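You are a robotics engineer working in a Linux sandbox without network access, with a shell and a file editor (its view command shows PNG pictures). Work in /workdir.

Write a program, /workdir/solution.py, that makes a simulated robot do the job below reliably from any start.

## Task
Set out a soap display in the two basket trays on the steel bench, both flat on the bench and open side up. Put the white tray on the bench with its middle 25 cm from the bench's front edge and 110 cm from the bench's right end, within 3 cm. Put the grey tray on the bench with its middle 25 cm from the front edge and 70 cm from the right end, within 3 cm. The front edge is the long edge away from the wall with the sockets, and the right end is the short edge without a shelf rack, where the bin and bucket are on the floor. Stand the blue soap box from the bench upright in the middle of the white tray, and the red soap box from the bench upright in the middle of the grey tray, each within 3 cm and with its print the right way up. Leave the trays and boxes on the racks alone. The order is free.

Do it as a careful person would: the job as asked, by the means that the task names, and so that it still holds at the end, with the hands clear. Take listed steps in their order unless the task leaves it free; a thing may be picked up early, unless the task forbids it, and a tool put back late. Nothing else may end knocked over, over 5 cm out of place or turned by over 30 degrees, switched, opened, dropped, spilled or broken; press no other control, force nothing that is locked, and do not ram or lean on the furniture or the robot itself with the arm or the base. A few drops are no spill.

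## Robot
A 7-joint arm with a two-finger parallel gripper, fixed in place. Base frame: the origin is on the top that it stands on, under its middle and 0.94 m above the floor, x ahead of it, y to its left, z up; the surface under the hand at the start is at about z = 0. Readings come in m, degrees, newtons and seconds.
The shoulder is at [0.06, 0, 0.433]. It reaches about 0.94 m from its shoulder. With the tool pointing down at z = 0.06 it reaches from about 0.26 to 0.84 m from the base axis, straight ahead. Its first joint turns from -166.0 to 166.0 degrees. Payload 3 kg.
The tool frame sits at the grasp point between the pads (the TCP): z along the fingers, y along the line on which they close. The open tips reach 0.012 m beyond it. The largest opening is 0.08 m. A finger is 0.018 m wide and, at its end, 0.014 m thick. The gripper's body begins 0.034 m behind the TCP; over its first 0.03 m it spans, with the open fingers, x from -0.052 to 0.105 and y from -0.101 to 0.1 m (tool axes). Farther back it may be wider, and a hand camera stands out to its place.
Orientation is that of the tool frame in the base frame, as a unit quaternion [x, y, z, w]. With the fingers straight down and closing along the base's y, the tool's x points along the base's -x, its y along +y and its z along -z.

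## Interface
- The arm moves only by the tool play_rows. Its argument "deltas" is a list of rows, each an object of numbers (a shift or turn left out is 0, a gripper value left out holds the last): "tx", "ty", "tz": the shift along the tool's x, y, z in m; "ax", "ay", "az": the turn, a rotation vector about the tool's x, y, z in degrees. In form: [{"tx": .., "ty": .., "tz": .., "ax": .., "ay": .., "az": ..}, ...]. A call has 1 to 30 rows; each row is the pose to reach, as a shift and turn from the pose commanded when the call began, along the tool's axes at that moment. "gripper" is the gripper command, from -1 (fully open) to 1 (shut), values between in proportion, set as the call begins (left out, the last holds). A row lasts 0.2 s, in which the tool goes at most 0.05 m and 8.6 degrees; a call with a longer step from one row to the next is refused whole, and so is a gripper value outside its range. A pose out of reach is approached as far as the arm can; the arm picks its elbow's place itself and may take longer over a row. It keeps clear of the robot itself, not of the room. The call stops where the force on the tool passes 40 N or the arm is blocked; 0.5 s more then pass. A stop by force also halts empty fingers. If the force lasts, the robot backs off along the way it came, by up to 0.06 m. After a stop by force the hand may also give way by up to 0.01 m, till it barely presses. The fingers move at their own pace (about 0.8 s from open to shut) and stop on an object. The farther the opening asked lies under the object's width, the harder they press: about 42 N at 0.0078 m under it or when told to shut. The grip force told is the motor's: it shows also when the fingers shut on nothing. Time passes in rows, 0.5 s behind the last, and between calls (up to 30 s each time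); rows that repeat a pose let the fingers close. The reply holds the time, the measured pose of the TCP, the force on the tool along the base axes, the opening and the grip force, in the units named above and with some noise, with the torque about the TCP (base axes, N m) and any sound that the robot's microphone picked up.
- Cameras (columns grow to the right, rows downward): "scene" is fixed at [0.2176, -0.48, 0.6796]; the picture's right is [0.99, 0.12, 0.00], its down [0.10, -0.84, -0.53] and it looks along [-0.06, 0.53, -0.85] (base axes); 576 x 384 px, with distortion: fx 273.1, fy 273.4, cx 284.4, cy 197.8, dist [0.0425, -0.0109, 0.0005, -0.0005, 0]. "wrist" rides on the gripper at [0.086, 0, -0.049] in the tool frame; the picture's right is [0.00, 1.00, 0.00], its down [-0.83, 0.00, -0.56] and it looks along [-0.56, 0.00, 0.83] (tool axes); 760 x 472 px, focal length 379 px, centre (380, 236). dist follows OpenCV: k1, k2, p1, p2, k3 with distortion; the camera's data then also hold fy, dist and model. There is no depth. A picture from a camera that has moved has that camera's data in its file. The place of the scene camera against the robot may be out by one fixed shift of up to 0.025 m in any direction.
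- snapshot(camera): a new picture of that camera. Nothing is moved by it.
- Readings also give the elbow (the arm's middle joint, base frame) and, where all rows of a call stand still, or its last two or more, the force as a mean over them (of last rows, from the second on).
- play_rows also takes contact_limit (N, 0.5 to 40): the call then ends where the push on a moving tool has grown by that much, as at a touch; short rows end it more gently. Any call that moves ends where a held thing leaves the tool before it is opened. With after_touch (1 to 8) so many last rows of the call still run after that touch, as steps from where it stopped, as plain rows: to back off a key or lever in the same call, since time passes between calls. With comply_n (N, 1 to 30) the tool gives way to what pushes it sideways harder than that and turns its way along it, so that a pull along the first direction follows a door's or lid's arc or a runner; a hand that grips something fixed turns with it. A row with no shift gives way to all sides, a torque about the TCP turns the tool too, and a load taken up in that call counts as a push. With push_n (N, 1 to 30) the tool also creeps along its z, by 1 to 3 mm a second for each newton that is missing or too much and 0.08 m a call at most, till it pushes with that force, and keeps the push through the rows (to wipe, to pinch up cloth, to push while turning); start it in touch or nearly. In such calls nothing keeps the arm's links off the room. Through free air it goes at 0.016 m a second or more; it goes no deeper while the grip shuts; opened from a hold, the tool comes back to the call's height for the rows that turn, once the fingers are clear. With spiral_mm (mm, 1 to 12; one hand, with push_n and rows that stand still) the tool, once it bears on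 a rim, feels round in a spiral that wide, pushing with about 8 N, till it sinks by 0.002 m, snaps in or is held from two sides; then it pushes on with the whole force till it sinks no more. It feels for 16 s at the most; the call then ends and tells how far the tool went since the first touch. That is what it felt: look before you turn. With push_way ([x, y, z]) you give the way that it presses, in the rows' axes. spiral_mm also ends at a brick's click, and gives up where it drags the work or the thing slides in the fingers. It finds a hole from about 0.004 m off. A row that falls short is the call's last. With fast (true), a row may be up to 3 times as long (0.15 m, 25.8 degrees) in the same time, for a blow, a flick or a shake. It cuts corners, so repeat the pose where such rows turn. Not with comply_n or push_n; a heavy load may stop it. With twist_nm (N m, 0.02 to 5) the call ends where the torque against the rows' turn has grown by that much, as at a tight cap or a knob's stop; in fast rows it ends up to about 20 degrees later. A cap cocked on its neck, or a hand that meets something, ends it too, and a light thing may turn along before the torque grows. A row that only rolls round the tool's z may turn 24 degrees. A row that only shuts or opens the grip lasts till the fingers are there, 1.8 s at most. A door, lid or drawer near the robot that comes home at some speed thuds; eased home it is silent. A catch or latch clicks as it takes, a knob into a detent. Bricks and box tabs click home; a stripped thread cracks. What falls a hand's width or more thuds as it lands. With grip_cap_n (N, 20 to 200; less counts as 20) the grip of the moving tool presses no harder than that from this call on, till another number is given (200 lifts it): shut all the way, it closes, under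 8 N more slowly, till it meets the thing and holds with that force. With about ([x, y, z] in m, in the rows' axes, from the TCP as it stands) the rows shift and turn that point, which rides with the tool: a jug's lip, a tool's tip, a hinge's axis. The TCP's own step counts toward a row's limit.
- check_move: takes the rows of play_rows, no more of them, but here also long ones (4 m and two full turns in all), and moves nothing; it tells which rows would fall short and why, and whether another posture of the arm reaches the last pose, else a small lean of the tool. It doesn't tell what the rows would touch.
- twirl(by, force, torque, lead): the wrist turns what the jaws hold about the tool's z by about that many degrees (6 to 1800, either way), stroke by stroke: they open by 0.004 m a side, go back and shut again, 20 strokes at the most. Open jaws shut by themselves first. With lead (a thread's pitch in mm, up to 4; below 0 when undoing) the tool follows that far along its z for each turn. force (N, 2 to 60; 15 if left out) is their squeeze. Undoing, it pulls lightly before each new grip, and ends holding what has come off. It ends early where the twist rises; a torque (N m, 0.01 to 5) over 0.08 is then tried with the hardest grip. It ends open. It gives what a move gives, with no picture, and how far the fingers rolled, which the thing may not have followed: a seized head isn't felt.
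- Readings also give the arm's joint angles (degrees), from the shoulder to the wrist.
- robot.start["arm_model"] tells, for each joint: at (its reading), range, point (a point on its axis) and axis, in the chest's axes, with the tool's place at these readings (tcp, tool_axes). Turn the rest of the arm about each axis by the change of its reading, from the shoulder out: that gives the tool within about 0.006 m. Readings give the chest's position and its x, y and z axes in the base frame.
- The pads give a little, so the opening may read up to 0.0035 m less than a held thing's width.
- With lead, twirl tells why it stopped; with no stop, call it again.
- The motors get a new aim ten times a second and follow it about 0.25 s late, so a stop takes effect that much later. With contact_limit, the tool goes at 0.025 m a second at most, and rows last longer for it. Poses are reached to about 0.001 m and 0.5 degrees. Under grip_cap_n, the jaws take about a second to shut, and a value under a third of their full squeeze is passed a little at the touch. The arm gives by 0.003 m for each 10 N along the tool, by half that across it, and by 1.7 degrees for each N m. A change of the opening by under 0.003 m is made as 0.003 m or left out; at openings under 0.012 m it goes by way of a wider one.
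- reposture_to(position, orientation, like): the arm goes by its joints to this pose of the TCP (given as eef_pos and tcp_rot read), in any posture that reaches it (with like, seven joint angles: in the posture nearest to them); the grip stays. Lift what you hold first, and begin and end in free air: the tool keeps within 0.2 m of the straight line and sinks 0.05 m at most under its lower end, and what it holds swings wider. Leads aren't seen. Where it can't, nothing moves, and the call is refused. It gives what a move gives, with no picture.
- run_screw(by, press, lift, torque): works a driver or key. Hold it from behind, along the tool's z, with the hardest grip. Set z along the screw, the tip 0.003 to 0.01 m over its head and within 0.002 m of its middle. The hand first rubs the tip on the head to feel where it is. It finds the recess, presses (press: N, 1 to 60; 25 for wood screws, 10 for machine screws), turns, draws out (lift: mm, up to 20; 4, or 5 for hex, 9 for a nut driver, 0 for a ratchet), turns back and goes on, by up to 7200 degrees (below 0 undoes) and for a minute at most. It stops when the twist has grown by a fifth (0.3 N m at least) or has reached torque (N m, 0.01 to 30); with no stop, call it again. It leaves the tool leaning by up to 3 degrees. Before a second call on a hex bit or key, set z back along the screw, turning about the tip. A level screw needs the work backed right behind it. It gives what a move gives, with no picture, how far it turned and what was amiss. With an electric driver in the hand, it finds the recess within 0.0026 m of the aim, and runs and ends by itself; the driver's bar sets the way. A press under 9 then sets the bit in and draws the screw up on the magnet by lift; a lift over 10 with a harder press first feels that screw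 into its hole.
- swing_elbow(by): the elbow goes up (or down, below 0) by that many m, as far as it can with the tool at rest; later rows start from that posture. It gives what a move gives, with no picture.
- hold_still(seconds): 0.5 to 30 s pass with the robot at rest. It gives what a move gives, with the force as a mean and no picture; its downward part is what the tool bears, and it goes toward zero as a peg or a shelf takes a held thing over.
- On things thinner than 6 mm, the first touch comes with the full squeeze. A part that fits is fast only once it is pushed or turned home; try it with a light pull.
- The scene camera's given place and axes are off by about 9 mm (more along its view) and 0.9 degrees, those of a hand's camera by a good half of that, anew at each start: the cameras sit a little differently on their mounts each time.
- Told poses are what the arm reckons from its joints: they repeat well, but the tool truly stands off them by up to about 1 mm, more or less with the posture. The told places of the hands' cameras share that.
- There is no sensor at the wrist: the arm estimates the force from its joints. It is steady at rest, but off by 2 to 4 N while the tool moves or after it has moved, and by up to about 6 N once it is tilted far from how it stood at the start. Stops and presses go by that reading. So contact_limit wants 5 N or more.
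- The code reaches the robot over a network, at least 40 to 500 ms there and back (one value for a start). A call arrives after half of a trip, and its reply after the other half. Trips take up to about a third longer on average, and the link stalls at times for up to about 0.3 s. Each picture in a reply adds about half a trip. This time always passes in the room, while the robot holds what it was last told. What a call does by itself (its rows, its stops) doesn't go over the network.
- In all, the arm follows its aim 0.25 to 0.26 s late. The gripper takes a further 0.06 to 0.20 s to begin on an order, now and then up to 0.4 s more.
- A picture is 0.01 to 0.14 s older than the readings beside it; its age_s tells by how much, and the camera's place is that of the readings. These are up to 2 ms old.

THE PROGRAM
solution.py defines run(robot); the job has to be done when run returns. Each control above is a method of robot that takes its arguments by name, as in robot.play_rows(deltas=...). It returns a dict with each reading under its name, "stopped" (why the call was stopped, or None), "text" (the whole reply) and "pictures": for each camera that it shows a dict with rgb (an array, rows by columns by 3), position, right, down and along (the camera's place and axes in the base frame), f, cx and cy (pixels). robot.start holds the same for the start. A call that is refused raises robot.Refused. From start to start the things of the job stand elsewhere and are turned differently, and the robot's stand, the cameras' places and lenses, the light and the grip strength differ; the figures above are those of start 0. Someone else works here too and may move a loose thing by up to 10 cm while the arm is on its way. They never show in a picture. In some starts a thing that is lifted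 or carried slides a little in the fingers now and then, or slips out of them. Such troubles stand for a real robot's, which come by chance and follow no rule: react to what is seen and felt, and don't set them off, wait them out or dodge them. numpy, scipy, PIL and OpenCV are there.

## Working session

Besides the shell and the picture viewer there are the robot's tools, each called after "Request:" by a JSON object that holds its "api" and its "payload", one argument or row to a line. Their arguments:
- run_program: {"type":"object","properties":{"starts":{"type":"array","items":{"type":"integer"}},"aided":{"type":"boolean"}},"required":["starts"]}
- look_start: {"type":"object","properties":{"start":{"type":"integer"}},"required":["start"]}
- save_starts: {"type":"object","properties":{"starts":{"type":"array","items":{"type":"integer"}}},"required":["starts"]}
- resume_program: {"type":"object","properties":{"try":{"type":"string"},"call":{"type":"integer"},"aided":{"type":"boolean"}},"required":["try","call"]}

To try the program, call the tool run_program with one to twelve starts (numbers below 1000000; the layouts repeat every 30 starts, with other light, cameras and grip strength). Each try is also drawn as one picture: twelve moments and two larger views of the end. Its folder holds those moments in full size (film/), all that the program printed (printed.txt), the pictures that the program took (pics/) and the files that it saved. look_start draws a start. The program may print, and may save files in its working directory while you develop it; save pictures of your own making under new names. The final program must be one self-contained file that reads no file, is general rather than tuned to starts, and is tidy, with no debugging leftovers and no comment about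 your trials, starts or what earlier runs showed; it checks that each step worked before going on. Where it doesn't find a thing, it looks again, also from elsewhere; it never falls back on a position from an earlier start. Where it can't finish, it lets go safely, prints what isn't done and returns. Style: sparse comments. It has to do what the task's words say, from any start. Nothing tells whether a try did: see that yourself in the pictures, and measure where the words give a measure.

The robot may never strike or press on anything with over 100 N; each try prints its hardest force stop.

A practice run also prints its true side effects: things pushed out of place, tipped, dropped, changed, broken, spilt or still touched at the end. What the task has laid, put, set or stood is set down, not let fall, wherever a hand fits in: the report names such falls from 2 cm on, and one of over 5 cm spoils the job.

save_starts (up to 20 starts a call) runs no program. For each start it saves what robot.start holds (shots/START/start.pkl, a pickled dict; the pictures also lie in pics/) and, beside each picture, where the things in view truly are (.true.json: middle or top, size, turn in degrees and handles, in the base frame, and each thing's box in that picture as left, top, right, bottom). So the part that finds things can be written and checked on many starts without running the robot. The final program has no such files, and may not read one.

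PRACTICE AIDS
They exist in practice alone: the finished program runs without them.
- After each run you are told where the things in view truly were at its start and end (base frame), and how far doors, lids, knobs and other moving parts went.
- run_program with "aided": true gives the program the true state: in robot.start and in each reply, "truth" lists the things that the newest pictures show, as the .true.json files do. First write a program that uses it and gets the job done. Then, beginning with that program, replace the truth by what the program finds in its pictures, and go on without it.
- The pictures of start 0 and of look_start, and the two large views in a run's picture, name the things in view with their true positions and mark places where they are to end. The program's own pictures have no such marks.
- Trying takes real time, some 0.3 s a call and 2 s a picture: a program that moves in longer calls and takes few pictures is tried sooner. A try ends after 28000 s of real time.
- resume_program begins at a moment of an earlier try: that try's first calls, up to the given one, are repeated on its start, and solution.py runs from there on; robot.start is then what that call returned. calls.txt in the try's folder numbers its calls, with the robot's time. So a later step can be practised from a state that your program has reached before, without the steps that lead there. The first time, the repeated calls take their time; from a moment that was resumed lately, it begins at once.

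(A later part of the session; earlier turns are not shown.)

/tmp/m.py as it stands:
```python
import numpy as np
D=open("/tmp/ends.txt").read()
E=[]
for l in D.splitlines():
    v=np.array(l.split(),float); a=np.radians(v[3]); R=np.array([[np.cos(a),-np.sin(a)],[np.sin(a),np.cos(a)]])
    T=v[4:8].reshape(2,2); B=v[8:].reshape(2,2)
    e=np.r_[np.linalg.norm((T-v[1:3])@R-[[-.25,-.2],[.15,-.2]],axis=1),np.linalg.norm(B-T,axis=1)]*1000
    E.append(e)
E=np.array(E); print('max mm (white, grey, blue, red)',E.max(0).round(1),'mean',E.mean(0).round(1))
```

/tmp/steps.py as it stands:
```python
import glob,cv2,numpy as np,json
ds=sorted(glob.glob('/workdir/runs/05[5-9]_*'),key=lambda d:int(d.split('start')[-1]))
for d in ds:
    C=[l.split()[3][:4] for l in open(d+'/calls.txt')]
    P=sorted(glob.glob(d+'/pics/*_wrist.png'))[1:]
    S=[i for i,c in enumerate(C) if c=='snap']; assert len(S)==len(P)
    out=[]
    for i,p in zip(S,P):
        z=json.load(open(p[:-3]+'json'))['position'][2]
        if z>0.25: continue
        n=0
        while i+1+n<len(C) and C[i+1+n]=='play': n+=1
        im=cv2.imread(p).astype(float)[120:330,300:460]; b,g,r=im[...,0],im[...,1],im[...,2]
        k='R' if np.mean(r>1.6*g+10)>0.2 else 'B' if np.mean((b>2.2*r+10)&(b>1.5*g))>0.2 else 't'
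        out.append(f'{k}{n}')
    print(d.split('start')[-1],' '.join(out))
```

View /workdir/runs/055_start18233/film.png

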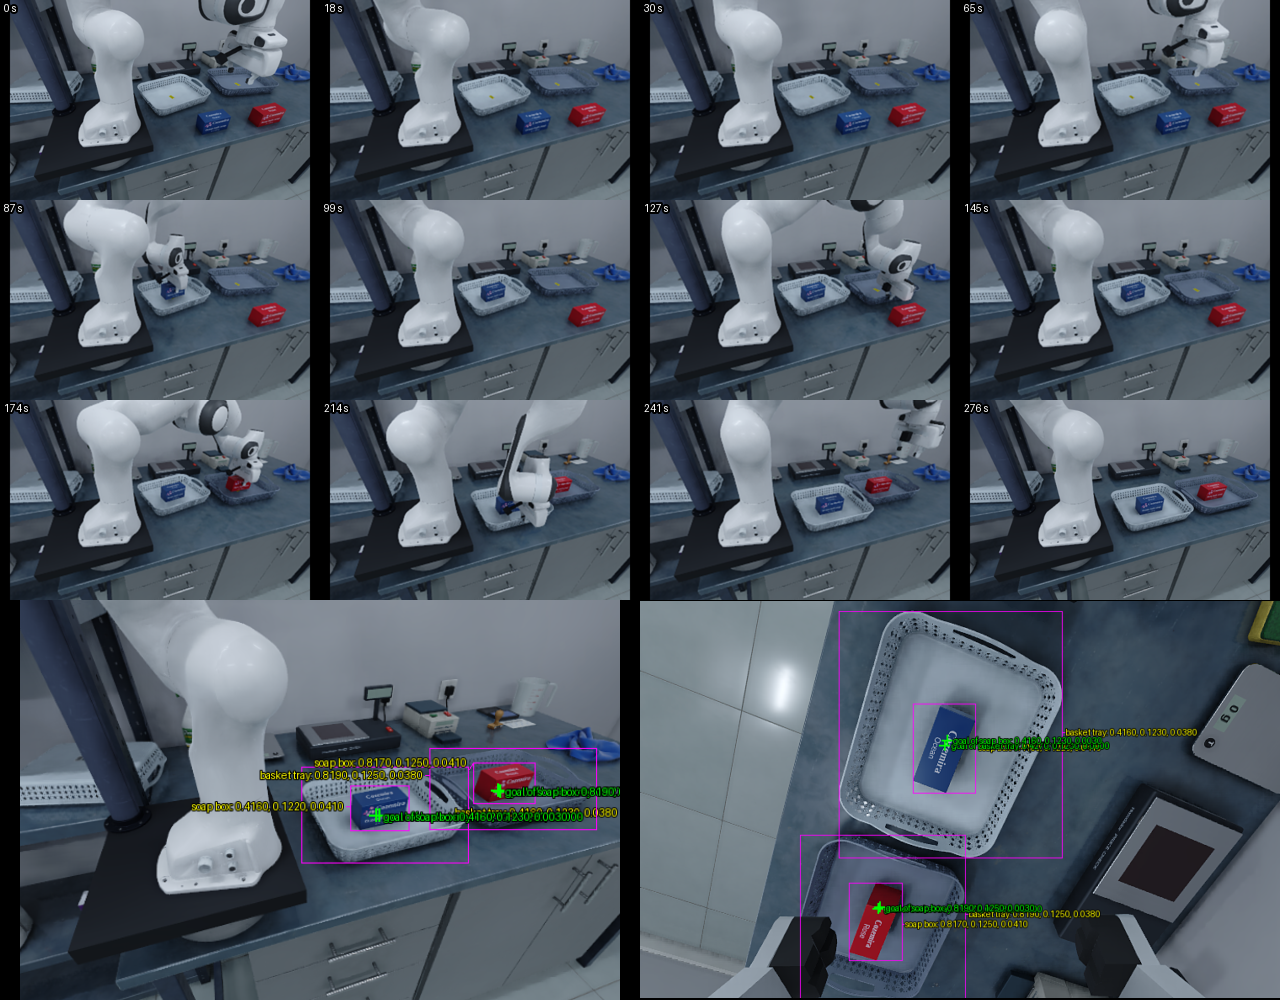

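Request:
{"api": "run_program", "payload": {
  "starts": [24000,24033,24066,24099,24132,24165,24198,24231,24264,24297]
}}

```text
start 24000: the program ran to its end; ended at 309 s after 141 calls; force stops 0; side effects: none; picture: runs/056_start24000/film.png
truly, at the start (base frame, m): basket tray middle [0.37, 0.176, 0.038], turned 10.0 degrees; stocking bench top top [0.677, 0.223, 0.0], turned 0.0 degrees; basket tray middle [0.897, 0.073, 0.038], turned -10.0 degrees; soap box middle [0.516, -0.06, 0.038], turned 0.0 degrees; tray top [0.37, 0.176, 0.003], turned 10.0 degrees; soap box middle [0.707, -0.154, 0.038], turned 0.0 degrees; grey tray top [0.897, 0.073, 0.003], turned -10.0 degrees
truly, at the end (base frame, m): basket tray middle [0.416, 0.023, 0.038], turned 1.0 degrees; stocking bench top top [0.677, 0.223, 0.0], turned 0.0 degrees; basket tray middle [0.819, 0.025, 0.038], turned 0.0 degrees; soap box middle [0.415, 0.024, 0.041], turned 1.0 degrees; tray top [0.416, 0.023, 0.003], turned 1.0 degrees; soap box middle [0.818, 0.025, 0.041], turned 0.0 degrees
truly, parts that move: top drawer unit drawer slides from 0 (shut) to 465 (open) mm: 0 at the start, 0 to 0 on the way, 0 at the end; price checker switch turns from 8 (shut) to -8 (open) degrees: 8 at the start, 8 to 8 on the way, 8 at the end; second drawer unit drawer slides from 0 (shut) to 465 (open) mm: 0 at the start, 0 to 0 on the way, 0 at the end; print key slides from 0 (shut) to 3 (open) mm: -0 at the start, -0 to -0 on the way, -0 at the end; printer switch turns from 8 (shut) to -8 (open) degrees: 8 at the start, 8 to 8 on the way, 8 at the end
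Done: both trays are in place, each with its box upright in the middle.

start 24033: the program ran to its end; ended at 249 s after 121 calls; force stops 0; side effects: none; picture: runs/056_start24033/film.png
truly, at the start (base frame, m): basket tray middle [0.353, 0.231, 0.038], turned 10.0 degrees; stocking bench top top [0.627, 0.273, 0.0], turned 0.0 degrees; basket tray middle [0.85, 0.22, 0.038], turned -10.0 degrees; soap box middle [0.428, -0.105, 0.038], turned 0.0 degrees; tray top [0.353, 0.231, 0.003], turned 10.0 degrees; soap box middle [0.681, -0.117, 0.038], turned 0.0 degrees; grey tray top [0.85, 0.22, 0.003], turned -10.0 degrees
truly, at the end (base frame, m): basket tray middle [0.368, 0.072, 0.038], turned 0.0 degrees; stocking bench top top [0.627, 0.273, 0.0], turned 0.0 degrees; basket tray middle [0.772, 0.073, 0.038], turned 0.0 degrees; soap box middle [0.368, 0.07, 0.041], turned 0.0 degrees; tray top [0.368, 0.072, 0.003], turned 0.0 degrees; soap box middle [0.771, 0.071, 0.041], turned -1.0 degrees; grey tray top [0.772, 0.073, 0.003], turned 0.0 degrees
truly, parts that move: kitchen scale tare button slides from 0 (shut) to 2 (open) mm: -0 at the start, -0 to -0 on the way, -0 at the end; print key slides from 0 (shut) to 3 (open) mm: -0 at the start, -0 to -0 on the way, -0 at the end; printer switch turns from 8 (shut) to -8 (open) degrees: 8 at the start, 8 to 8 on the way, 8 at the end
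Done: both trays are in place, each with its box upright in the middle.

start 24066: the program ran to its end; ended at 243 s after 121 calls; force stops 0; side effects: none; picture: runs/056_start24066/film.png
truly, at the start (base frame, m): basket tray middle [0.725, 0.491, 0.038], turned -125.0 degrees; stocking bench top top [0.634, 0.248, 0.0], turned -135.0 degrees; basket tray middle [0.386, 0.212, 0.038], turned -145.0 degrees; soap box middle [0.457, 0.61, 0.038], turned -135.0 degrees; tray top [0.725, 0.491, 0.003], turned -125.0 degrees; soap box middle [0.257, 0.469, 0.038], turned -135.0 degrees; grey tray top [0.386, 0.212, 0.003], turned -145.0 degrees
truly, at the end (base frame, m): basket tray middle [0.668, 0.564, 0.038], turned -136.0 degrees; stocking bench top top [0.634, 0.248, 0.0], turned -135.0 degrees; basket tray middle [0.382, 0.278, 0.038], turned -137.0 degrees; soap box middle [0.668, 0.563, 0.041], turned -136.0 degrees; soap box middle [0.384, 0.277, 0.041], turned -136.0 degrees
truly, parts that move: print key slides from 0 (shut) to 3 (open) mm: -0 at the start, -0 to -0 on the way, -0 at the end; printer switch turns from 8 (shut) to -8 (open) degrees: 8 at the start, 8 to 8 on the way, 8 at the end; price checker switch turns from 8 (shut) to -8 (open) degrees: 8 at the start, 8 to 8 on the way, 8 at the end
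Done: both trays are in place, each with its box upright in the middle.

start 24099: the program ran to its end; ended at 275 s after 132 calls; force stops 0; side effects: none; picture: runs/056_start24099/film.png
truly, at the start (base frame, m): basket tray middle [0.382, 0.193, 0.038], turned 10.0 degrees; stocking bench top top [0.677, 0.223, 0.0], turned 0.0 degrees; basket tray middle [0.906, 0.061, 0.038], turned -10.0 degrees; soap box middle [0.489, -0.072, 0.038], turned 0.0 degrees; tray top [0.382, 0.193, 0.003], turned 10.0 degrees; soap box middle [0.749, -0.174, 0.038], turned 0.0 degrees; grey tray top [0.906, 0.061, 0.003], turned -10.0 degrees; price checker middle [0.535, 0.495, 0.095], turned 0.0 degrees; kitchen scale middle [0.175, 0.545, 0.009], turned 0.0 degrees; sponge middle [0.01, 0.44, 0.016]
truly, at the end (base frame, m): basket tray middle [0.414, 0.025, 0.038], turned 1.0 degrees; stocking bench top top [0.677, 0.223, 0.0], turned 0.0 degrees; basket tray middle [0.814, 0.026, 0.038], turned 1.0 degrees; soap box middle [0.416, 0.024, 0.041], turned 2.0 degrees; tray top [0.414, 0.025, 0.003], turned 1.0 degrees; soap box middle [0.814, 0.025, 0.041], turned 1.0 degrees; grey tray top [0.814, 0.026, 0.003], turned 1.0 degrees
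truly, parts that move: top drawer unit drawer slides from 0 (shut) to 465 (open) mm: 0 at the start, 0 to 0 on the way, 0 at the end; second drawer unit drawer slides from 0 (shut) to 465 (open) mm: 0 at the start, 0 to 0 on the way, 0 at the end
Done: both trays are in place, each with its box upright in the middle.

start 24132: the program ran to its end; ended at 220 s after 121 calls; force stops 0; side effects: none; picture: runs/056_start24132/film.png
truly, at the start (base frame, m): basket tray middle [0.78, 0.475, 0.038], turned -125.0 degrees; stocking bench top top [0.669, 0.212, 0.0], turned -135.0 degrees; basket tray middle [0.444, 0.122, 0.038], turned -145.0 degrees; soap box middle [0.494, 0.579, 0.038], turned -135.0 degrees; tray top [0.78, 0.475, 0.003], turned -125.0 degrees; soap box middle [0.326, 0.405, 0.038], turned -135.0 degrees; grey tray top [0.444, 0.122, 0.003], turned -145.0 degrees
truly, at the end (base frame, m): basket tray middle [0.705, 0.528, 0.038], turned -137.0 degrees; stocking bench top top [0.669, 0.212, 0.0], turned -135.0 degrees; basket tray middle [0.422, 0.252, 0.038], turned -136.0 degrees; soap box middle [0.704, 0.527, 0.041], turned -137.0 degrees; soap box middle [0.422, 0.252, 0.041], turned -136.0 degrees
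truly, parts that move: print key slides from 0 (shut) to 3 (open) mm: -0 at the start, -0 to -0 on the way, -0 at the end; printer switch turns from 8 (shut) to -8 (open) degrees: 8 at the start, 8 to 8 on the way, 8 at the end; price checker switch turns from 8 (shut) to -8 (open) degrees: 8 at the start, 8 to 8 on the way, 8 at the end; printer lid turns from 0 (shut) to 100 (open) degrees: -0 at the start, -0 to -0 on the way, -0 at the end
Done: both trays are in place, each with its box upright in the middle.

start 24165: the program ran to its end; ended at 274 s after 134 calls; force stops 0; side effects: none; picture: runs/056_start24165/film.png
truly, at the start (base frame, m): basket tray middle [0.363, 0.173, 0.038], turned 10.0 degrees; stocking bench top top [0.677, 0.223, 0.0], turned 0.0 degrees; basket tray middle [0.892, 0.13, 0.038], turned -10.0 degrees; soap box middle [0.534, -0.104, 0.038], turned 0.0 degrees; tray top [0.363, 0.173, 0.003], turned 10.0 degrees; soap box middle [0.784, -0.158, 0.038], turned 0.0 degrees; grey tray top [0.892, 0.13, 0.003], turned -10.0 degrees; price checker middle [0.535, 0.495, 0.095], turned 0.0 degrees; price checker switch middle [0.672, 0.445, 0.06], turned to 8.0 degrees (shut 8.0, open -8.0)
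truly, at the end (base frame, m): basket tray middle [0.421, 0.025, 0.038], turned 1.0 degrees; stocking bench top top [0.677, 0.223, 0.0], turned 0.0 degrees; basket tray middle [0.829, 0.024, 0.038], turned 0.0 degrees; soap box middle [0.424, 0.024, 0.041], turned 1.0 degrees; tray top [0.421, 0.025, 0.003], turned 1.0 degrees; soap box middle [0.828, 0.027, 0.041], turned 0.0 degrees; grey tray top [0.829, 0.024, 0.003], turned 0.0 degrees
truly, parts that move: price checker switch turns from 8 (shut) to -8 (open) degrees: 8 at the start, 8 to 8 on the way, 8 at the end; top drawer unit drawer slides from 0 (shut) to 465 (open) mm: 0 at the start, 0 to 0 on the way, 0 at the end; second drawer unit drawer slides from 0 (shut) to 465 (open) mm: 0 at the start, 0 to 0 on the way, 0 at the end; printer switch turns from 8 (shut) to -8 (open) degrees: 8 at the start, 8 to 8 on the way, 8 at the end
Done: both trays are in place, each with its box upright in the middle.

start 24198: the program ran to its end; ended at 249 s after 121 calls; force stops 0; side effects: none; picture: runs/056_start24198/film.png
truly, at the start (base frame, m): basket tray middle [0.39, -0.093, 0.038], turned -35.0 degrees; stocking bench top top [0.707, -0.25, 0.0], turned -45.0 degrees; basket tray middle [0.769, -0.438, 0.038], turned -55.0 degrees; soap box middle [0.333, -0.357, 0.038], turned -45.0 degrees; tray top [0.39, -0.093, 0.003], turned -35.0 degrees; soap box middle [0.433, -0.566, 0.038], turned -45.0 degrees; grey tray top [0.769, -0.438, 0.003], turned -55.0 degrees
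truly, at the end (base frame, m): basket tray middle [0.383, -0.21, 0.038], turned -44.0 degrees; stocking bench top top [0.707, -0.25, 0.0], turned -45.0 degrees; basket tray middle [0.671, -0.496, 0.038], turned -44.0 degrees; soap box middle [0.384, -0.214, 0.041], turned -44.0 degrees; soap box middle [0.672, -0.493, 0.041], turned -44.0 degrees; grey tray top [0.671, -0.496, 0.003], turned -44.0 degrees
truly, parts that move: top drawer unit drawer slides from 0 (shut) to 465 (open) mm: 0 at the start, 0 to 0 on the way, 0 at the end; second drawer unit drawer slides from 0 (shut) to 465 (open) mm: 0 at the start, 0 to 0 on the way, 0 at the end
Done: both trays are in place, each with its box upright in the middle.

start 24231: the program ran to its end; ended at 214 s after 105 calls; force stops 0; side effects: none; picture: runs/056_start24231/film.png
truly, at the start (base frame, m): basket tray middle [0.353, 0.223, 0.038], turned 10.0 degrees; stocking bench top top [0.627, 0.273, 0.0], turned 0.0 degrees; basket tray middle [0.861, 0.113, 0.038], turned -10.0 degrees; soap box middle [0.496, -0.115, 0.038], turned 0.0 degrees; tray top [0.353, 0.223, 0.003], turned 10.0 degrees; soap box middle [0.707, -0.116, 0.038], turned 0.0 degrees; grey tray top [0.861, 0.113, 0.003], turned -10.0 degrees; price checker middle [0.485, 0.545, 0.095], turned 0.0 degrees; price checker switch middle [0.622, 0.495, 0.06], turned to 8.0 degrees (shut 8.0, open -8.0); kitchen scale middle [0.125, 0.595, 0.009], turned 0.0 degrees
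truly, at the end (base frame, m): basket tray middle [0.37, 0.072, 0.038], turned 1.0 degrees; stocking bench top top [0.627, 0.273, 0.0], turned 0.0 degrees; basket tray middle [0.778, 0.072, 0.038], turned -1.0 degrees; soap box middle [0.371, 0.071, 0.041], turned 1.0 degrees; tray top [0.37, 0.072, 0.003], turned 1.0 degrees; soap box middle [0.777, 0.072, 0.041], turned -1.0 degrees; grey tray top [0.778, 0.072, 0.003], turned -1.0 degrees
truly, parts that move: price checker switch turns from 8 (shut) to -8 (open) degrees: 8 at the start, 8 to 8 on the way, 8 at the end; top drawer unit drawer slides from 0 (shut) to 465 (open) mm: 0 at the start, 0 to 0 on the way, 0 at the end; second drawer unit drawer slides from 0 (shut) to 465 (open) mm: 0 at the start, 0 to 0 on the way, 0 at the end; printer switch turns from 8 (shut) to -8 (open) degrees: 8 at the start, 8 to 8 on the way, 8 at the end
Done: both trays are in place, each with its box upright in the middle.

start 24264: the program ran to its end; ended at 192 s after 106 calls; force stops 0; side effects: none; picture: runs/056_start24264/film.png
truly, at the start (base frame, m): basket tray middle [0.404, -0.748, 0.038], turned 145.0 degrees; stocking bench top top [0.212, -0.669, 0.0], turned 135.0 degrees; basket tray middle [0.086, -0.469, 0.038], turned 125.0 degrees; soap box middle [0.557, -0.574, 0.038], turned 135.0 degrees; tray top [0.404, -0.748, 0.003], turned 145.0 degrees; soap box middle [0.351, -0.308, 0.038], turned 135.0 degrees; grey tray top [0.086, -0.469, 0.003], turned 125.0 degrees
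truly, at the end (base frame, m): basket tray middle [0.526, -0.707, 0.038], turned 134.0 degrees; stocking bench top top [0.212, -0.669, 0.0], turned 135.0 degrees; basket tray middle [0.244, -0.422, 0.038], turned 134.0 degrees; soap box middle [0.525, -0.707, 0.041], turned 133.0 degrees; soap box middle [0.244, -0.422, 0.041], turned 134.0 degrees
truly, parts that move: print key slides from 0 (shut) to 3 (open) mm: -0 at the start, -0 to -0 on the way, -0 at the end; printer switch turns from 8 (shut) to -8 (open) degrees: 8 at the start, 8 to 8 on the way, 8 at the end; price checker switch turns from 8 (shut) to -8 (open) degrees: 8 at the start, 8 to 8 on the way, 8 at the end; printer lid turns from 0 (shut) to 100 (open) degrees: -0 at the start, -0 to -0 on the way, -0 at the end
Done: both trays are in place, each with its box upright in the middle.

start 24297: the program ran to its end; ended at 274 s after 133 calls; force stops 0; side effects: none; picture: runs/056_start24297/film.png
truly, at the start (base frame, m): basket tray middle [0.345, 0.263, 0.038], turned 10.0 degrees; stocking bench top top [0.677, 0.323, 0.0], turned 0.0 degrees; basket tray middle [0.878, 0.206, 0.038], turned -10.0 degrees; soap box middle [0.546, -0.049, 0.038], turned 0.0 degrees; tray top [0.345, 0.263, 0.003], turned 10.0 degrees; soap box middle [0.761, -0.059, 0.038], turned 0.0 degrees; grey tray top [0.878, 0.206, 0.003], turned -10.0 degrees
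truly, at the end (base frame, m): basket tray middle [0.42, 0.124, 0.038], turned 2.0 degrees; stocking bench top top [0.677, 0.323, 0.0], turned 0.0 degrees; basket tray middle [0.827, 0.124, 0.038], turned 1.0 degrees; soap box middle [0.423, 0.125, 0.041], turned 2.0 degrees; soap box middle [0.826, 0.128, 0.041], turned 1.0 degrees
truly, parts that move: kitchen scale tare button slides from 0 (shut) to 2 (open) mm: -0 at the start, -0 to -0 on the way, -0 at the end; price checker switch turns from 8 (shut) to -8 (open) degrees: 8 at the start, 8 to 8 on the way, 8 at the end; print key slides from 0 (shut) to 3 (open) mm: -0 at the start, -0 to -0 on the way, -0 at the end; printer switch turns from 8 (shut) to -8 (open) degrees: 8 at the start, 8 to 8 on the way, 8 at the end
Done: both trays are in place, each with its box upright in the middle.
```

```bash
cd /workdir; cat >> /tmp/ends.txt <<E
24000 .677 .223 0 .416 .023 .819 .025 .415 .024 .818 .025
24033 .627 .273 0 .368 .072 .772 .073 .368 .07 .771 .071
24066 .634 .248 -135 .668 .564 .382 .278 .668 .563 .384 .277
24099 .677 .223 0 .414 .025 .814 .026 .416 .024 .814 .025
24132 .669 .212 -135 .705 .528 .422 .252 .704 .527 .422 .252
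24165 .677 .223 0 .421 .025 .829 .024 .424 .024 .828 .027
24198 .707 -.25 -45 .383 -.21 .671 -.496 .384 -.214 .672 -.493
24231 .627 .273 0 .37 .072 .778 .072 .371 .071 .777 .072
24264 .212 -.669 135 .526 -.707 .244 -.422 .525 -.707 .244 -.422
24297 .677 .323 0 .42 .124 .827 .124 .423 .125 .826 .128
E
python3 /tmp/m.py; python3 /tmp/steps.py | tail -10
```

```text
max mm (white, grey, blue, red) [13.2 13.3  4.1  4.5] mean [6.7 4.2 2.1 2.2]
24000 B1 B9 t7 R8 t7 t7
24033 B8 t7 R8 t7 t7
24066 R8 t7 B8 t7 t7
24099 B1 B8 t7 R8 t7 t7
24132 R8 t7 B8 t7 t7
24165 B8 t7 R1 R10 t7 t7
24198 B8 t7 R8 t7 t7
24231 B8 R9 t7 t7
24264 R8 B8 t7 t7
24297 B8 t7 R8 t7 t2 t7
```

Request:
{"api": "run_program", "payload": {
  "starts": [27001,27034,27067,27100,27133,27166,27199,27232,27265,27298]
}}

```text
start 27001: the program ran to its end; ended at 326 s after 159 calls; force stops 0; side effects: none; picture: runs/057_start27001/film.png
truly, at the start (base frame, m): basket tray middle [0.78, 0.468, 0.038], turned -125.0 degrees; stocking bench top top [0.669, 0.212, 0.0], turned -135.0 degrees; basket tray middle [0.479, 0.103, 0.038], turned -145.0 degrees; soap box middle [0.517, 0.648, 0.038], turned -135.0 degrees; tray top [0.78, 0.468, 0.003], turned -125.0 degrees; soap box middle [0.355, 0.393, 0.038], turned -135.0 degrees; grey tray top [0.479, 0.103, 0.003], turned -145.0 degrees; printer switch middle [0.656, -0.154, 0.08], turned to 8.0 degrees (shut 8.0, open -8.0); print key middle [0.702, -0.108, 0.081], slid to -0.0 (shut 0.0, open 0.003); label printer middle [0.702, -0.15, 0.038], turned -135.0 degrees; printer lid middle [0.752, -0.2, 0.082], turned to -0.0 degrees (shut 0.0, open 100.0); rubber stamp middle [0.47, -0.307, 0.039], turned -125.0 degrees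; label printer plug middle [0.697, -0.386, 0.11], turned -135.0 degrees; label printer cord middle [0.714, -0.343, 0.019]; price checker switch middle [0.829, 0.059, 0.06], turned to 8.0 degrees (shut 8.0, open -8.0); price checker plug middle [0.923, -0.16, 0.11], turned -135.0 degrees
truly, at the end (base frame, m): basket tray middle [0.704, 0.528, 0.038], turned -137.0 degrees; stocking bench top top [0.669, 0.212, 0.0], turned -135.0 degrees; basket tray middle [0.42, 0.248, 0.038], turned -136.0 degrees; soap box middle [0.7, 0.526, 0.041], turned -137.0 degrees; soap box middle [0.418, 0.252, 0.041], turned -135.0 degrees
truly, parts that move: printer switch turns from 8 (shut) to -8 (open) degrees: 8 at the start, 8 to 8 on the way, 8 at the end; print key slides from 0 (shut) to 3 (open) mm: -0 at the start, -0 to -0 on the way, -0 at the end; printer lid turns from 0 (shut) to 100 (open) degrees: -0 at the start, -0 to -0 on the way, -0 at the end; price checker switch turns from 8 (shut) to -8 (open) degrees: 8 at the start, 8 to 8 on the way, 8 at the end; top drawer unit drawer slides from 0 (shut) to 465 (open) mm: 0 at the start, 0 to 0 on the way, 0 at the end
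Done: both trays are in place, each with its box upright in the middle.

start 27034: the program ran to its end; ended at 277 s after 140 calls; force stops 0; side effects: none; picture: runs/057_start27034/film.png
truly, at the start (base frame, m): basket tray middle [0.35, 0.22, 0.038], turned 10.0 degrees; basket tray middle [0.859, 0.14, 0.038], turned -10.0 degrees; soap box middle [0.408, -0.053, 0.038], turned 0.0 degrees; tray top [0.35, 0.22, 0.003], turned 10.0 degrees; soap box middle [0.764, -0.124, 0.038], turned 0.0 degrees; grey tray top [0.859, 0.14, 0.003], turned -10.0 degrees
truly, at the end (base frame, m): basket tray middle [0.372, 0.074, 0.038], turned 1.0 degrees; stocking bench top top [0.627, 0.273, 0.0], turned 0.0 degrees; basket tray middle [0.779, 0.075, 0.038], turned -1.0 degrees; soap box middle [0.373, 0.076, 0.041], turned 1.0 degrees; tray top [0.372, 0.074, 0.003], turned 1.0 degrees; soap box middle [0.778, 0.078, 0.041], turned -1.0 degrees; grey tray top [0.779, 0.075, 0.003], turned -1.0 degrees
truly, parts that move: top drawer unit drawer slides from 0 (shut) to 465 (open) mm: 0 at the start, 0 to 0 on the way, 0 at the end; price checker switch turns from 8 (shut) to -8 (open) degrees: 8 at the start, 8 to 8 on the way, 8 at the end; second drawer unit drawer slides from 0 (shut) to 465 (open) mm: 0 at the start, 0 to 0 on the way, 0 at the end
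Done: both trays are in place, each with its box upright in the middle.

start 27067: the program ran to its end; ended at 241 s after 137 calls; force stops 0; side effects: none; picture: runs/057_start27067/film.png
truly, at the start (base frame, m): basket tray middle [0.871, -0.292, 0.038], turned -170.0 degrees; stocking bench top top [0.623, -0.323, 0.0], turned 180.0 degrees; basket tray middle [0.409, -0.208, 0.038], turned 170.0 degrees; soap box middle [0.778, 0.102, 0.038], turned 180.0 degrees; tray top [0.871, -0.292, 0.003], turned -170.0 degrees; soap box middle [0.533, 0.069, 0.038], turned 180.0 degrees; grey tray top [0.409, -0.208, 0.003], turned 170.0 degrees
truly, at the end (base frame, m): basket tray middle [0.871, -0.124, 0.038], turned 179.0 degrees; stocking bench top top [0.623, -0.323, 0.0], turned 180.0 degrees; basket tray middle [0.473, -0.125, 0.038], turned 179.0 degrees; soap box middle [0.87, -0.124, 0.041], turned 179.0 degrees; soap box middle [0.472, -0.127, 0.041], turned 179.0 degrees
truly, parts that move: print key slides from 0 (shut) to 3 (open) mm: -0 at the start, -0 to -0 on the way, -0 at the end; printer switch turns from 8 (shut) to -8 (open) degrees: 8 at the start, 8 to 8 on the way, 8 at the end; price checker switch turns from 8 (shut) to -8 (open) degrees: 8 at the start, 8 to 8 on the way, 8 at the end
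Done: both trays are in place, each with its box upright in the middle.

start 27100: the program ran to its end; ended at 240 s after 121 calls; force stops 0; side effects: none; picture: runs/057_start27100/film.png
truly, at the start (base frame, m): basket tray middle [0.371, -0.114, 0.038], turned -35.0 degrees; stocking bench top top [0.707, -0.25, 0.0], turned -45.0 degrees; basket tray middle [0.762, -0.461, 0.038], turned -55.0 degrees; soap box middle [0.273, -0.394, 0.038], turned -45.0 degrees; tray top [0.371, -0.114, 0.003], turned -35.0 degrees; soap box middle [0.49, -0.599, 0.038], turned -45.0 degrees; grey tray top [0.762, -0.461, 0.003], turned -55.0 degrees
truly, at the end (base frame, m): basket tray middle [0.39, -0.211, 0.038], turned -44.0 degrees; stocking bench top top [0.707, -0.25, 0.0], turned -45.0 degrees; basket tray middle [0.676, -0.498, 0.038], turned -44.0 degrees; soap box middle [0.393, -0.212, 0.041], turned -43.0 degrees; tray top [0.39, -0.211, 0.003], turned -44.0 degrees; soap box middle [0.678, -0.495, 0.041], turned -45.0 degrees; grey tray top [0.676, -0.498, 0.003], turned -44.0 degrees
truly, parts that move: top drawer unit drawer slides from 0 (shut) to 465 (open) mm: 0 at the start, 0 to 0 on the way, 0 at the end; second drawer unit drawer slides from 0 (shut) to 465 (open) mm: 0 at the start, 0 to 0 on the way, 0 at the end; price checker switch turns from 8 (shut) to -8 (open) degrees: 8 at the start, 8 to 8 on the way, 8 at the end; print key slides from 0 (shut) to 3 (open) mm: -0 at the start, -0 to -0 on the way, -0 at the end; printer switch turns from 8 (shut) to -8 (open) degrees: 8 at the start, 8 to 8 on the way, 8 at the end
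Done: both trays are in place, each with its box upright in the middle.

start 27133: the program ran to its end; ended at 280 s after 121 calls; force stops 0; side effects: none; picture: runs/057_start27133/film.png
truly, at the start (base frame, m): basket tray middle [0.423, 0.209, 0.038], turned 10.0 degrees; stocking bench top top [0.677, 0.323, 0.0], turned 0.0 degrees; basket tray middle [0.899, 0.165, 0.038], turned -10.0 degrees; soap box middle [0.449, -0.088, 0.038], turned 0.0 degrees; tray top [0.423, 0.209, 0.003], turned 10.0 degrees; soap box middle [0.763, -0.057, 0.038], turned 0.0 degrees; grey tray top [0.899, 0.165, 0.003], turned -10.0 degrees
truly, at the end (base frame, m): basket tray middle [0.417, 0.125, 0.038], turned 0.0 degrees; stocking bench top top [0.677, 0.323, 0.0], turned 0.0 degrees; basket tray middle [0.821, 0.124, 0.038], turned 0.0 degrees; soap box middle [0.418, 0.126, 0.041], turned 0.0 degrees; soap box middle [0.821, 0.125, 0.041], turned 0.0 degrees
truly, parts that move: kitchen scale tare button slides from 0 (shut) to 2 (open) mm: -0 at the start, -0 to -0 on the way, -0 at the end; price checker switch turns from 8 (shut) to -8 (open) degrees: 8 at the start, 8 to 8 on the way, 8 at the end; print key slides from 0 (shut) to 3 (open) mm: -0 at the start, -0 to -0 on the way, -0 at the end
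Done: both trays are in place, each with its box upright in the middle.

start 27166: the program ran to its end; ended at 264 s after 121 calls; force stops 0; side effects: none; picture: runs/057_start27166/film.png
truly, at the start (base frame, m): basket tray middle [0.374, 0.233, 0.038], turned 10.0 degrees; stocking bench top top [0.627, 0.273, 0.0], turned 0.0 degrees; basket tray middle [0.857, 0.088, 0.038], turned -10.0 degrees; soap box middle [0.446, -0.038, 0.038], turned 0.0 degrees; tray top [0.374, 0.233, 0.003], turned 10.0 degrees; soap box middle [0.673, -0.133, 0.038], turned 0.0 degrees; grey tray top [0.857, 0.088, 0.003], turned -10.0 degrees; price checker middle [0.485, 0.545, 0.095], turned 0.0 degrees; price checker switch middle [0.622, 0.495, 0.06], turned to 8.0 degrees (shut 8.0, open -8.0); kitchen scale middle [0.125, 0.595, 0.009], turned 0.0 degrees
truly, at the end (base frame, m): basket tray middle [0.37, 0.072, 0.038], turned 0.0 degrees; stocking bench top top [0.627, 0.273, 0.0], turned 0.0 degrees; basket tray middle [0.776, 0.073, 0.038], turned -1.0 degrees; soap box middle [0.372, 0.07, 0.041], turned 0.0 degrees; soap box middle [0.774, 0.074, 0.041], turned -1.0 degrees; grey tray top [0.776, 0.073, 0.003], turned -1.0 degrees
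truly, parts that move: price checker switch turns from 8 (shut) to -8 (open) degrees: 8 at the start, 8 to 8 on the way, 8 at the end; top drawer unit drawer slides from 0 (shut) to 465 (open) mm: 0 at the start, 0 to 0 on the way, 0 at the end; print key slides from 0 (shut) to 3 (open) mm: -0 at the start, -0 to -0 on the way, -0 at the end; printer switch turns from 8 (shut) to -8 (open) degrees: 8 at the start, 8 to 8 on the way, 8 at the end; second drawer unit drawer slides from 0 (shut) to 465 (open) mm: 0 at the start, 0 to 0 on the way, 0 at the end
Done: both trays are in place, each with its box upright in the middle.

start 27199: the program ran to its end; ended at 260 s after 121 calls; force stops 0; side effects: none; picture: runs/057_start27199/film.png
truly, at the start (base frame, m): basket tray middle [0.365, 0.074, 0.038], turned 10.0 degrees; stocking bench top top [0.627, 0.173, 0.0], turned 0.0 degrees; basket tray middle [0.857, 0.124, 0.038], turned -10.0 degrees; soap box middle [0.491, -0.156, 0.038], turned 0.0 degrees; tray top [0.365, 0.074, 0.003], turned 10.0 degrees; soap box middle [0.661, -0.209, 0.038], turned 0.0 degrees; grey tray top [0.857, 0.124, 0.003], turned -10.0 degrees
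truly, at the end (base frame, m): basket tray middle [0.369, -0.024, 0.038], turned 1.0 degrees; stocking bench top top [0.627, 0.173, 0.0], turned 0.0 degrees; basket tray middle [0.774, -0.024, 0.038], turned 0.0 degrees; soap box middle [0.37, -0.024, 0.041], turned 1.0 degrees; soap box middle [0.773, -0.021, 0.041], turned -1.0 degrees
truly, parts that move: top drawer unit drawer slides from 0 (shut) to 465 (open) mm: 0 at the start, 0 to 0 on the way, 0 at the end; price checker switch turns from 8 (shut) to -8 (open) degrees: 8 at the start, 8 to 8 on the way, 8 at the end; second drawer unit drawer slides from 0 (shut) to 465 (open) mm: 0 at the start, 0 to 0 on the way, 0 at the end; print key slides from 0 (shut) to 3 (open) mm: -0 at the start, -0 to -0 on the way, -0 at the end; printer switch turns from 8 (shut) to -8 (open) degrees: 8 at the start, 8 to 8 on the way, 8 at the end; printer lid turns from 0 (shut) to 100 (open) degrees: -0 at the start, -0 to -0 on the way, -0 at the end
Done: both trays are in place, each with its box upright in the middle.

start 27232: the program ran to its end; ended at 249 s after 121 calls; force stops 0; side effects: none; picture: runs/057_start27232/film.png
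truly, at the start (base frame, m): basket tray middle [0.367, 0.231, 0.038], turned 10.0 degrees; stocking bench top top [0.677, 0.323, 0.0], turned 0.0 degrees; basket tray middle [0.848, 0.247, 0.038], turned -10.0 degrees; soap box middle [0.41, -0.012, 0.038], turned 0.0 degrees; tray top [0.367, 0.231, 0.003], turned 10.0 degrees; soap box middle [0.731, -0.098, 0.038], turned 0.0 degrees; grey tray top [0.848, 0.247, 0.003], turned -10.0 degrees; price checker switch middle [0.672, 0.545, 0.06], turned to 8.0 degrees (shut 8.0, open -8.0); price checker middle [0.535, 0.595, 0.095], turned 0.0 degrees
truly, at the end (base frame, m): basket tray middle [0.419, 0.123, 0.038], turned 1.0 degrees; stocking bench top top [0.677, 0.323, 0.0], turned 0.0 degrees; basket tray middle [0.82, 0.124, 0.038], turned 1.0 degrees; soap box middle [0.419, 0.121, 0.041], turned 1.0 degrees; tray top [0.419, 0.123, 0.003], turned 1.0 degrees; soap box middle [0.82, 0.124, 0.041], turned 0.0 degrees; grey tray top [0.82, 0.124, 0.003], turned 1.0 degrees
truly, parts that move: price checker switch turns from 8 (shut) to -8 (open) degrees: 8 at the start, 8 to 8 on the way, 8 at the end; top drawer unit drawer slides from 0 (shut) to 465 (open) mm: 0 at the start, 0 to 0 on the way, 0 at the end; second drawer unit drawer slides from 0 (shut) to 465 (open) mm: 0 at the start, 0 to 0 on the way, 0 at the end; printer lid turns from 0 (shut) to 100 (open) degrees: -0 at the start, -0 to -0 on the way, -0 at the end
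Done: both trays are in place, each with its box upright in the middle.

start 27265: the program ran to its end; ended at 258 s after 132 calls; force stops 0; side effects: none; picture: runs/057_start27265/film.png
truly, at the start (base frame, m): basket tray middle [0.338, 0.159, 0.038], turned 10.0 degrees; stocking bench top top [0.677, 0.323, 0.0], turned 0.0 degrees; basket tray middle [0.858, 0.265, 0.038], turned -10.0 degrees; soap box middle [0.444, -0.062, 0.038], turned 0.0 degrees; tray top [0.338, 0.159, 0.003], turned 10.0 degrees; soap box middle [0.776, -0.101, 0.038], turned 0.0 degrees; grey tray top [0.858, 0.265, 0.003], turned -10.0 degrees
truly, at the end (base frame, m): basket tray middle [0.418, 0.123, 0.038], turned 2.0 degrees; stocking bench top top [0.677, 0.323, 0.0], turned 0.0 degrees; basket tray middle [0.827, 0.123, 0.038], turned 0.0 degrees; soap box middle [0.42, 0.124, 0.041], turned 2.0 degrees; soap box middle [0.826, 0.125, 0.041], turned 0.0 degrees
truly, parts that move: kitchen scale tare button slides from 0 (shut) to 2 (open) mm: -0 at the start, -0 to -0 on the way, -0 at the end; price checker switch turns from 8 (shut) to -8 (open) degrees: 8 at the start, 8 to 8 on the way, 8 at the end; print key slides from 0 (shut) to 3 (open) mm: -0 at the start, -0 to -0 on the way, -0 at the end
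Done: both trays are in place, each with its box upright in the middle.

start 27298: the program ran to its end; ended at 231 s after 121 calls; force stops 0; side effects: none; picture: runs/057_start27298/film.png
truly, at the start (base frame, m): basket tray middle [0.394, 0.147, 0.038], turned 10.0 degrees; stocking bench top top [0.627, 0.273, 0.0], turned 0.0 degrees; basket tray middle [0.858, 0.137, 0.038], turned -10.0 degrees; soap box middle [0.491, -0.136, 0.038], turned 0.0 degrees; tray top [0.394, 0.147, 0.003], turned 10.0 degrees; soap box middle [0.723, -0.11, 0.038], turned 0.0 degrees; grey tray top [0.858, 0.137, 0.003], turned -10.0 degrees
truly, at the end (base frame, m): basket tray middle [0.369, 0.073, 0.038], turned 0.0 degrees; stocking bench top top [0.627, 0.273, 0.0], turned 0.0 degrees; basket tray middle [0.774, 0.075, 0.038], turned -1.0 degrees; soap box middle [0.371, 0.074, 0.041], turned 0.0 degrees; tray top [0.369, 0.073, 0.003], turned 0.0 degrees; soap box middle [0.774, 0.074, 0.041], turned -1.0 degrees; grey tray top [0.774, 0.075, 0.003], turned -1.0 degrees
truly, parts that move: top drawer unit drawer slides from 0 (shut) to 465 (open) mm: 0 at the start, 0 to 0 on the way, 0 at the end; price checker switch turns from 8 (shut) to -8 (open) degrees: 8 at the start, 8 to 8 on the way, 8 at the end; second drawer unit drawer slides from 0 (shut) to 465 (open) mm: 0 at the start, 0 to 0 on the way, 0 at the end
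Done: both trays are in place, each with its box upright in the middle.
```

```bash
cd /workdir; cat >> /tmp/ends.txt <<E
27001 .669 .212 -135 .704 .528 .42 .248 .7 .526 .418 .252
27034 .627 .273 0 .372 .074 .779 .075 .373 .076 .778 .078
27067 .623 -.323 180 .871 -.124 .473 -.125 .87 -.124 .472 -.127
27100 .707 -.25 -45 .39 -.211 .676 -.498 .393 -.212 .678 -.495
27133 .677 .323 0 .417 .125 .821 .124 .418 .126 .821 .125
27166 .627 .273 0 .37 .072 .776 .073 .372 .07 .774 .074
27199 .627 .173 0 .369 -.024 .774 -.024 .37 -.024 .773 -.021
27232 .677 .323 0 .419 .123 .82 .124 .419 .121 .82 .124
27265 .677 .323 0 .418 .123 .827 .123 .42 .124 .826 .125
27298 .627 .273 0 .369 .073 .774 .075 .371 .074 .774 .074
E
python3 /tmp/m.py; python3 /tmp/steps.py | tail -10
```

```text
max mm (white, grey, blue, red) [13.2 13.3  4.5  4.5] mean [6.6 3.9 2.1 2.2]
27001 t1 R8 t7 B9 B7 t7 t7
27034 B9 B8 t7 R8 t7 t7
27067 R6 R8 t7 B8 t7 t7
27100 B8 t7 R8 t7 t7
27133 B8 t7 R8 t7 t7
27166 B8 t7 R8 t7 t7
27199 B8 t7 R8 t7 t7
27232 B8 t7 R8 t7 t7
27265 B1 B8 t7 R8 t7 t7
27298 B8 t7 R8 t7 t7
```

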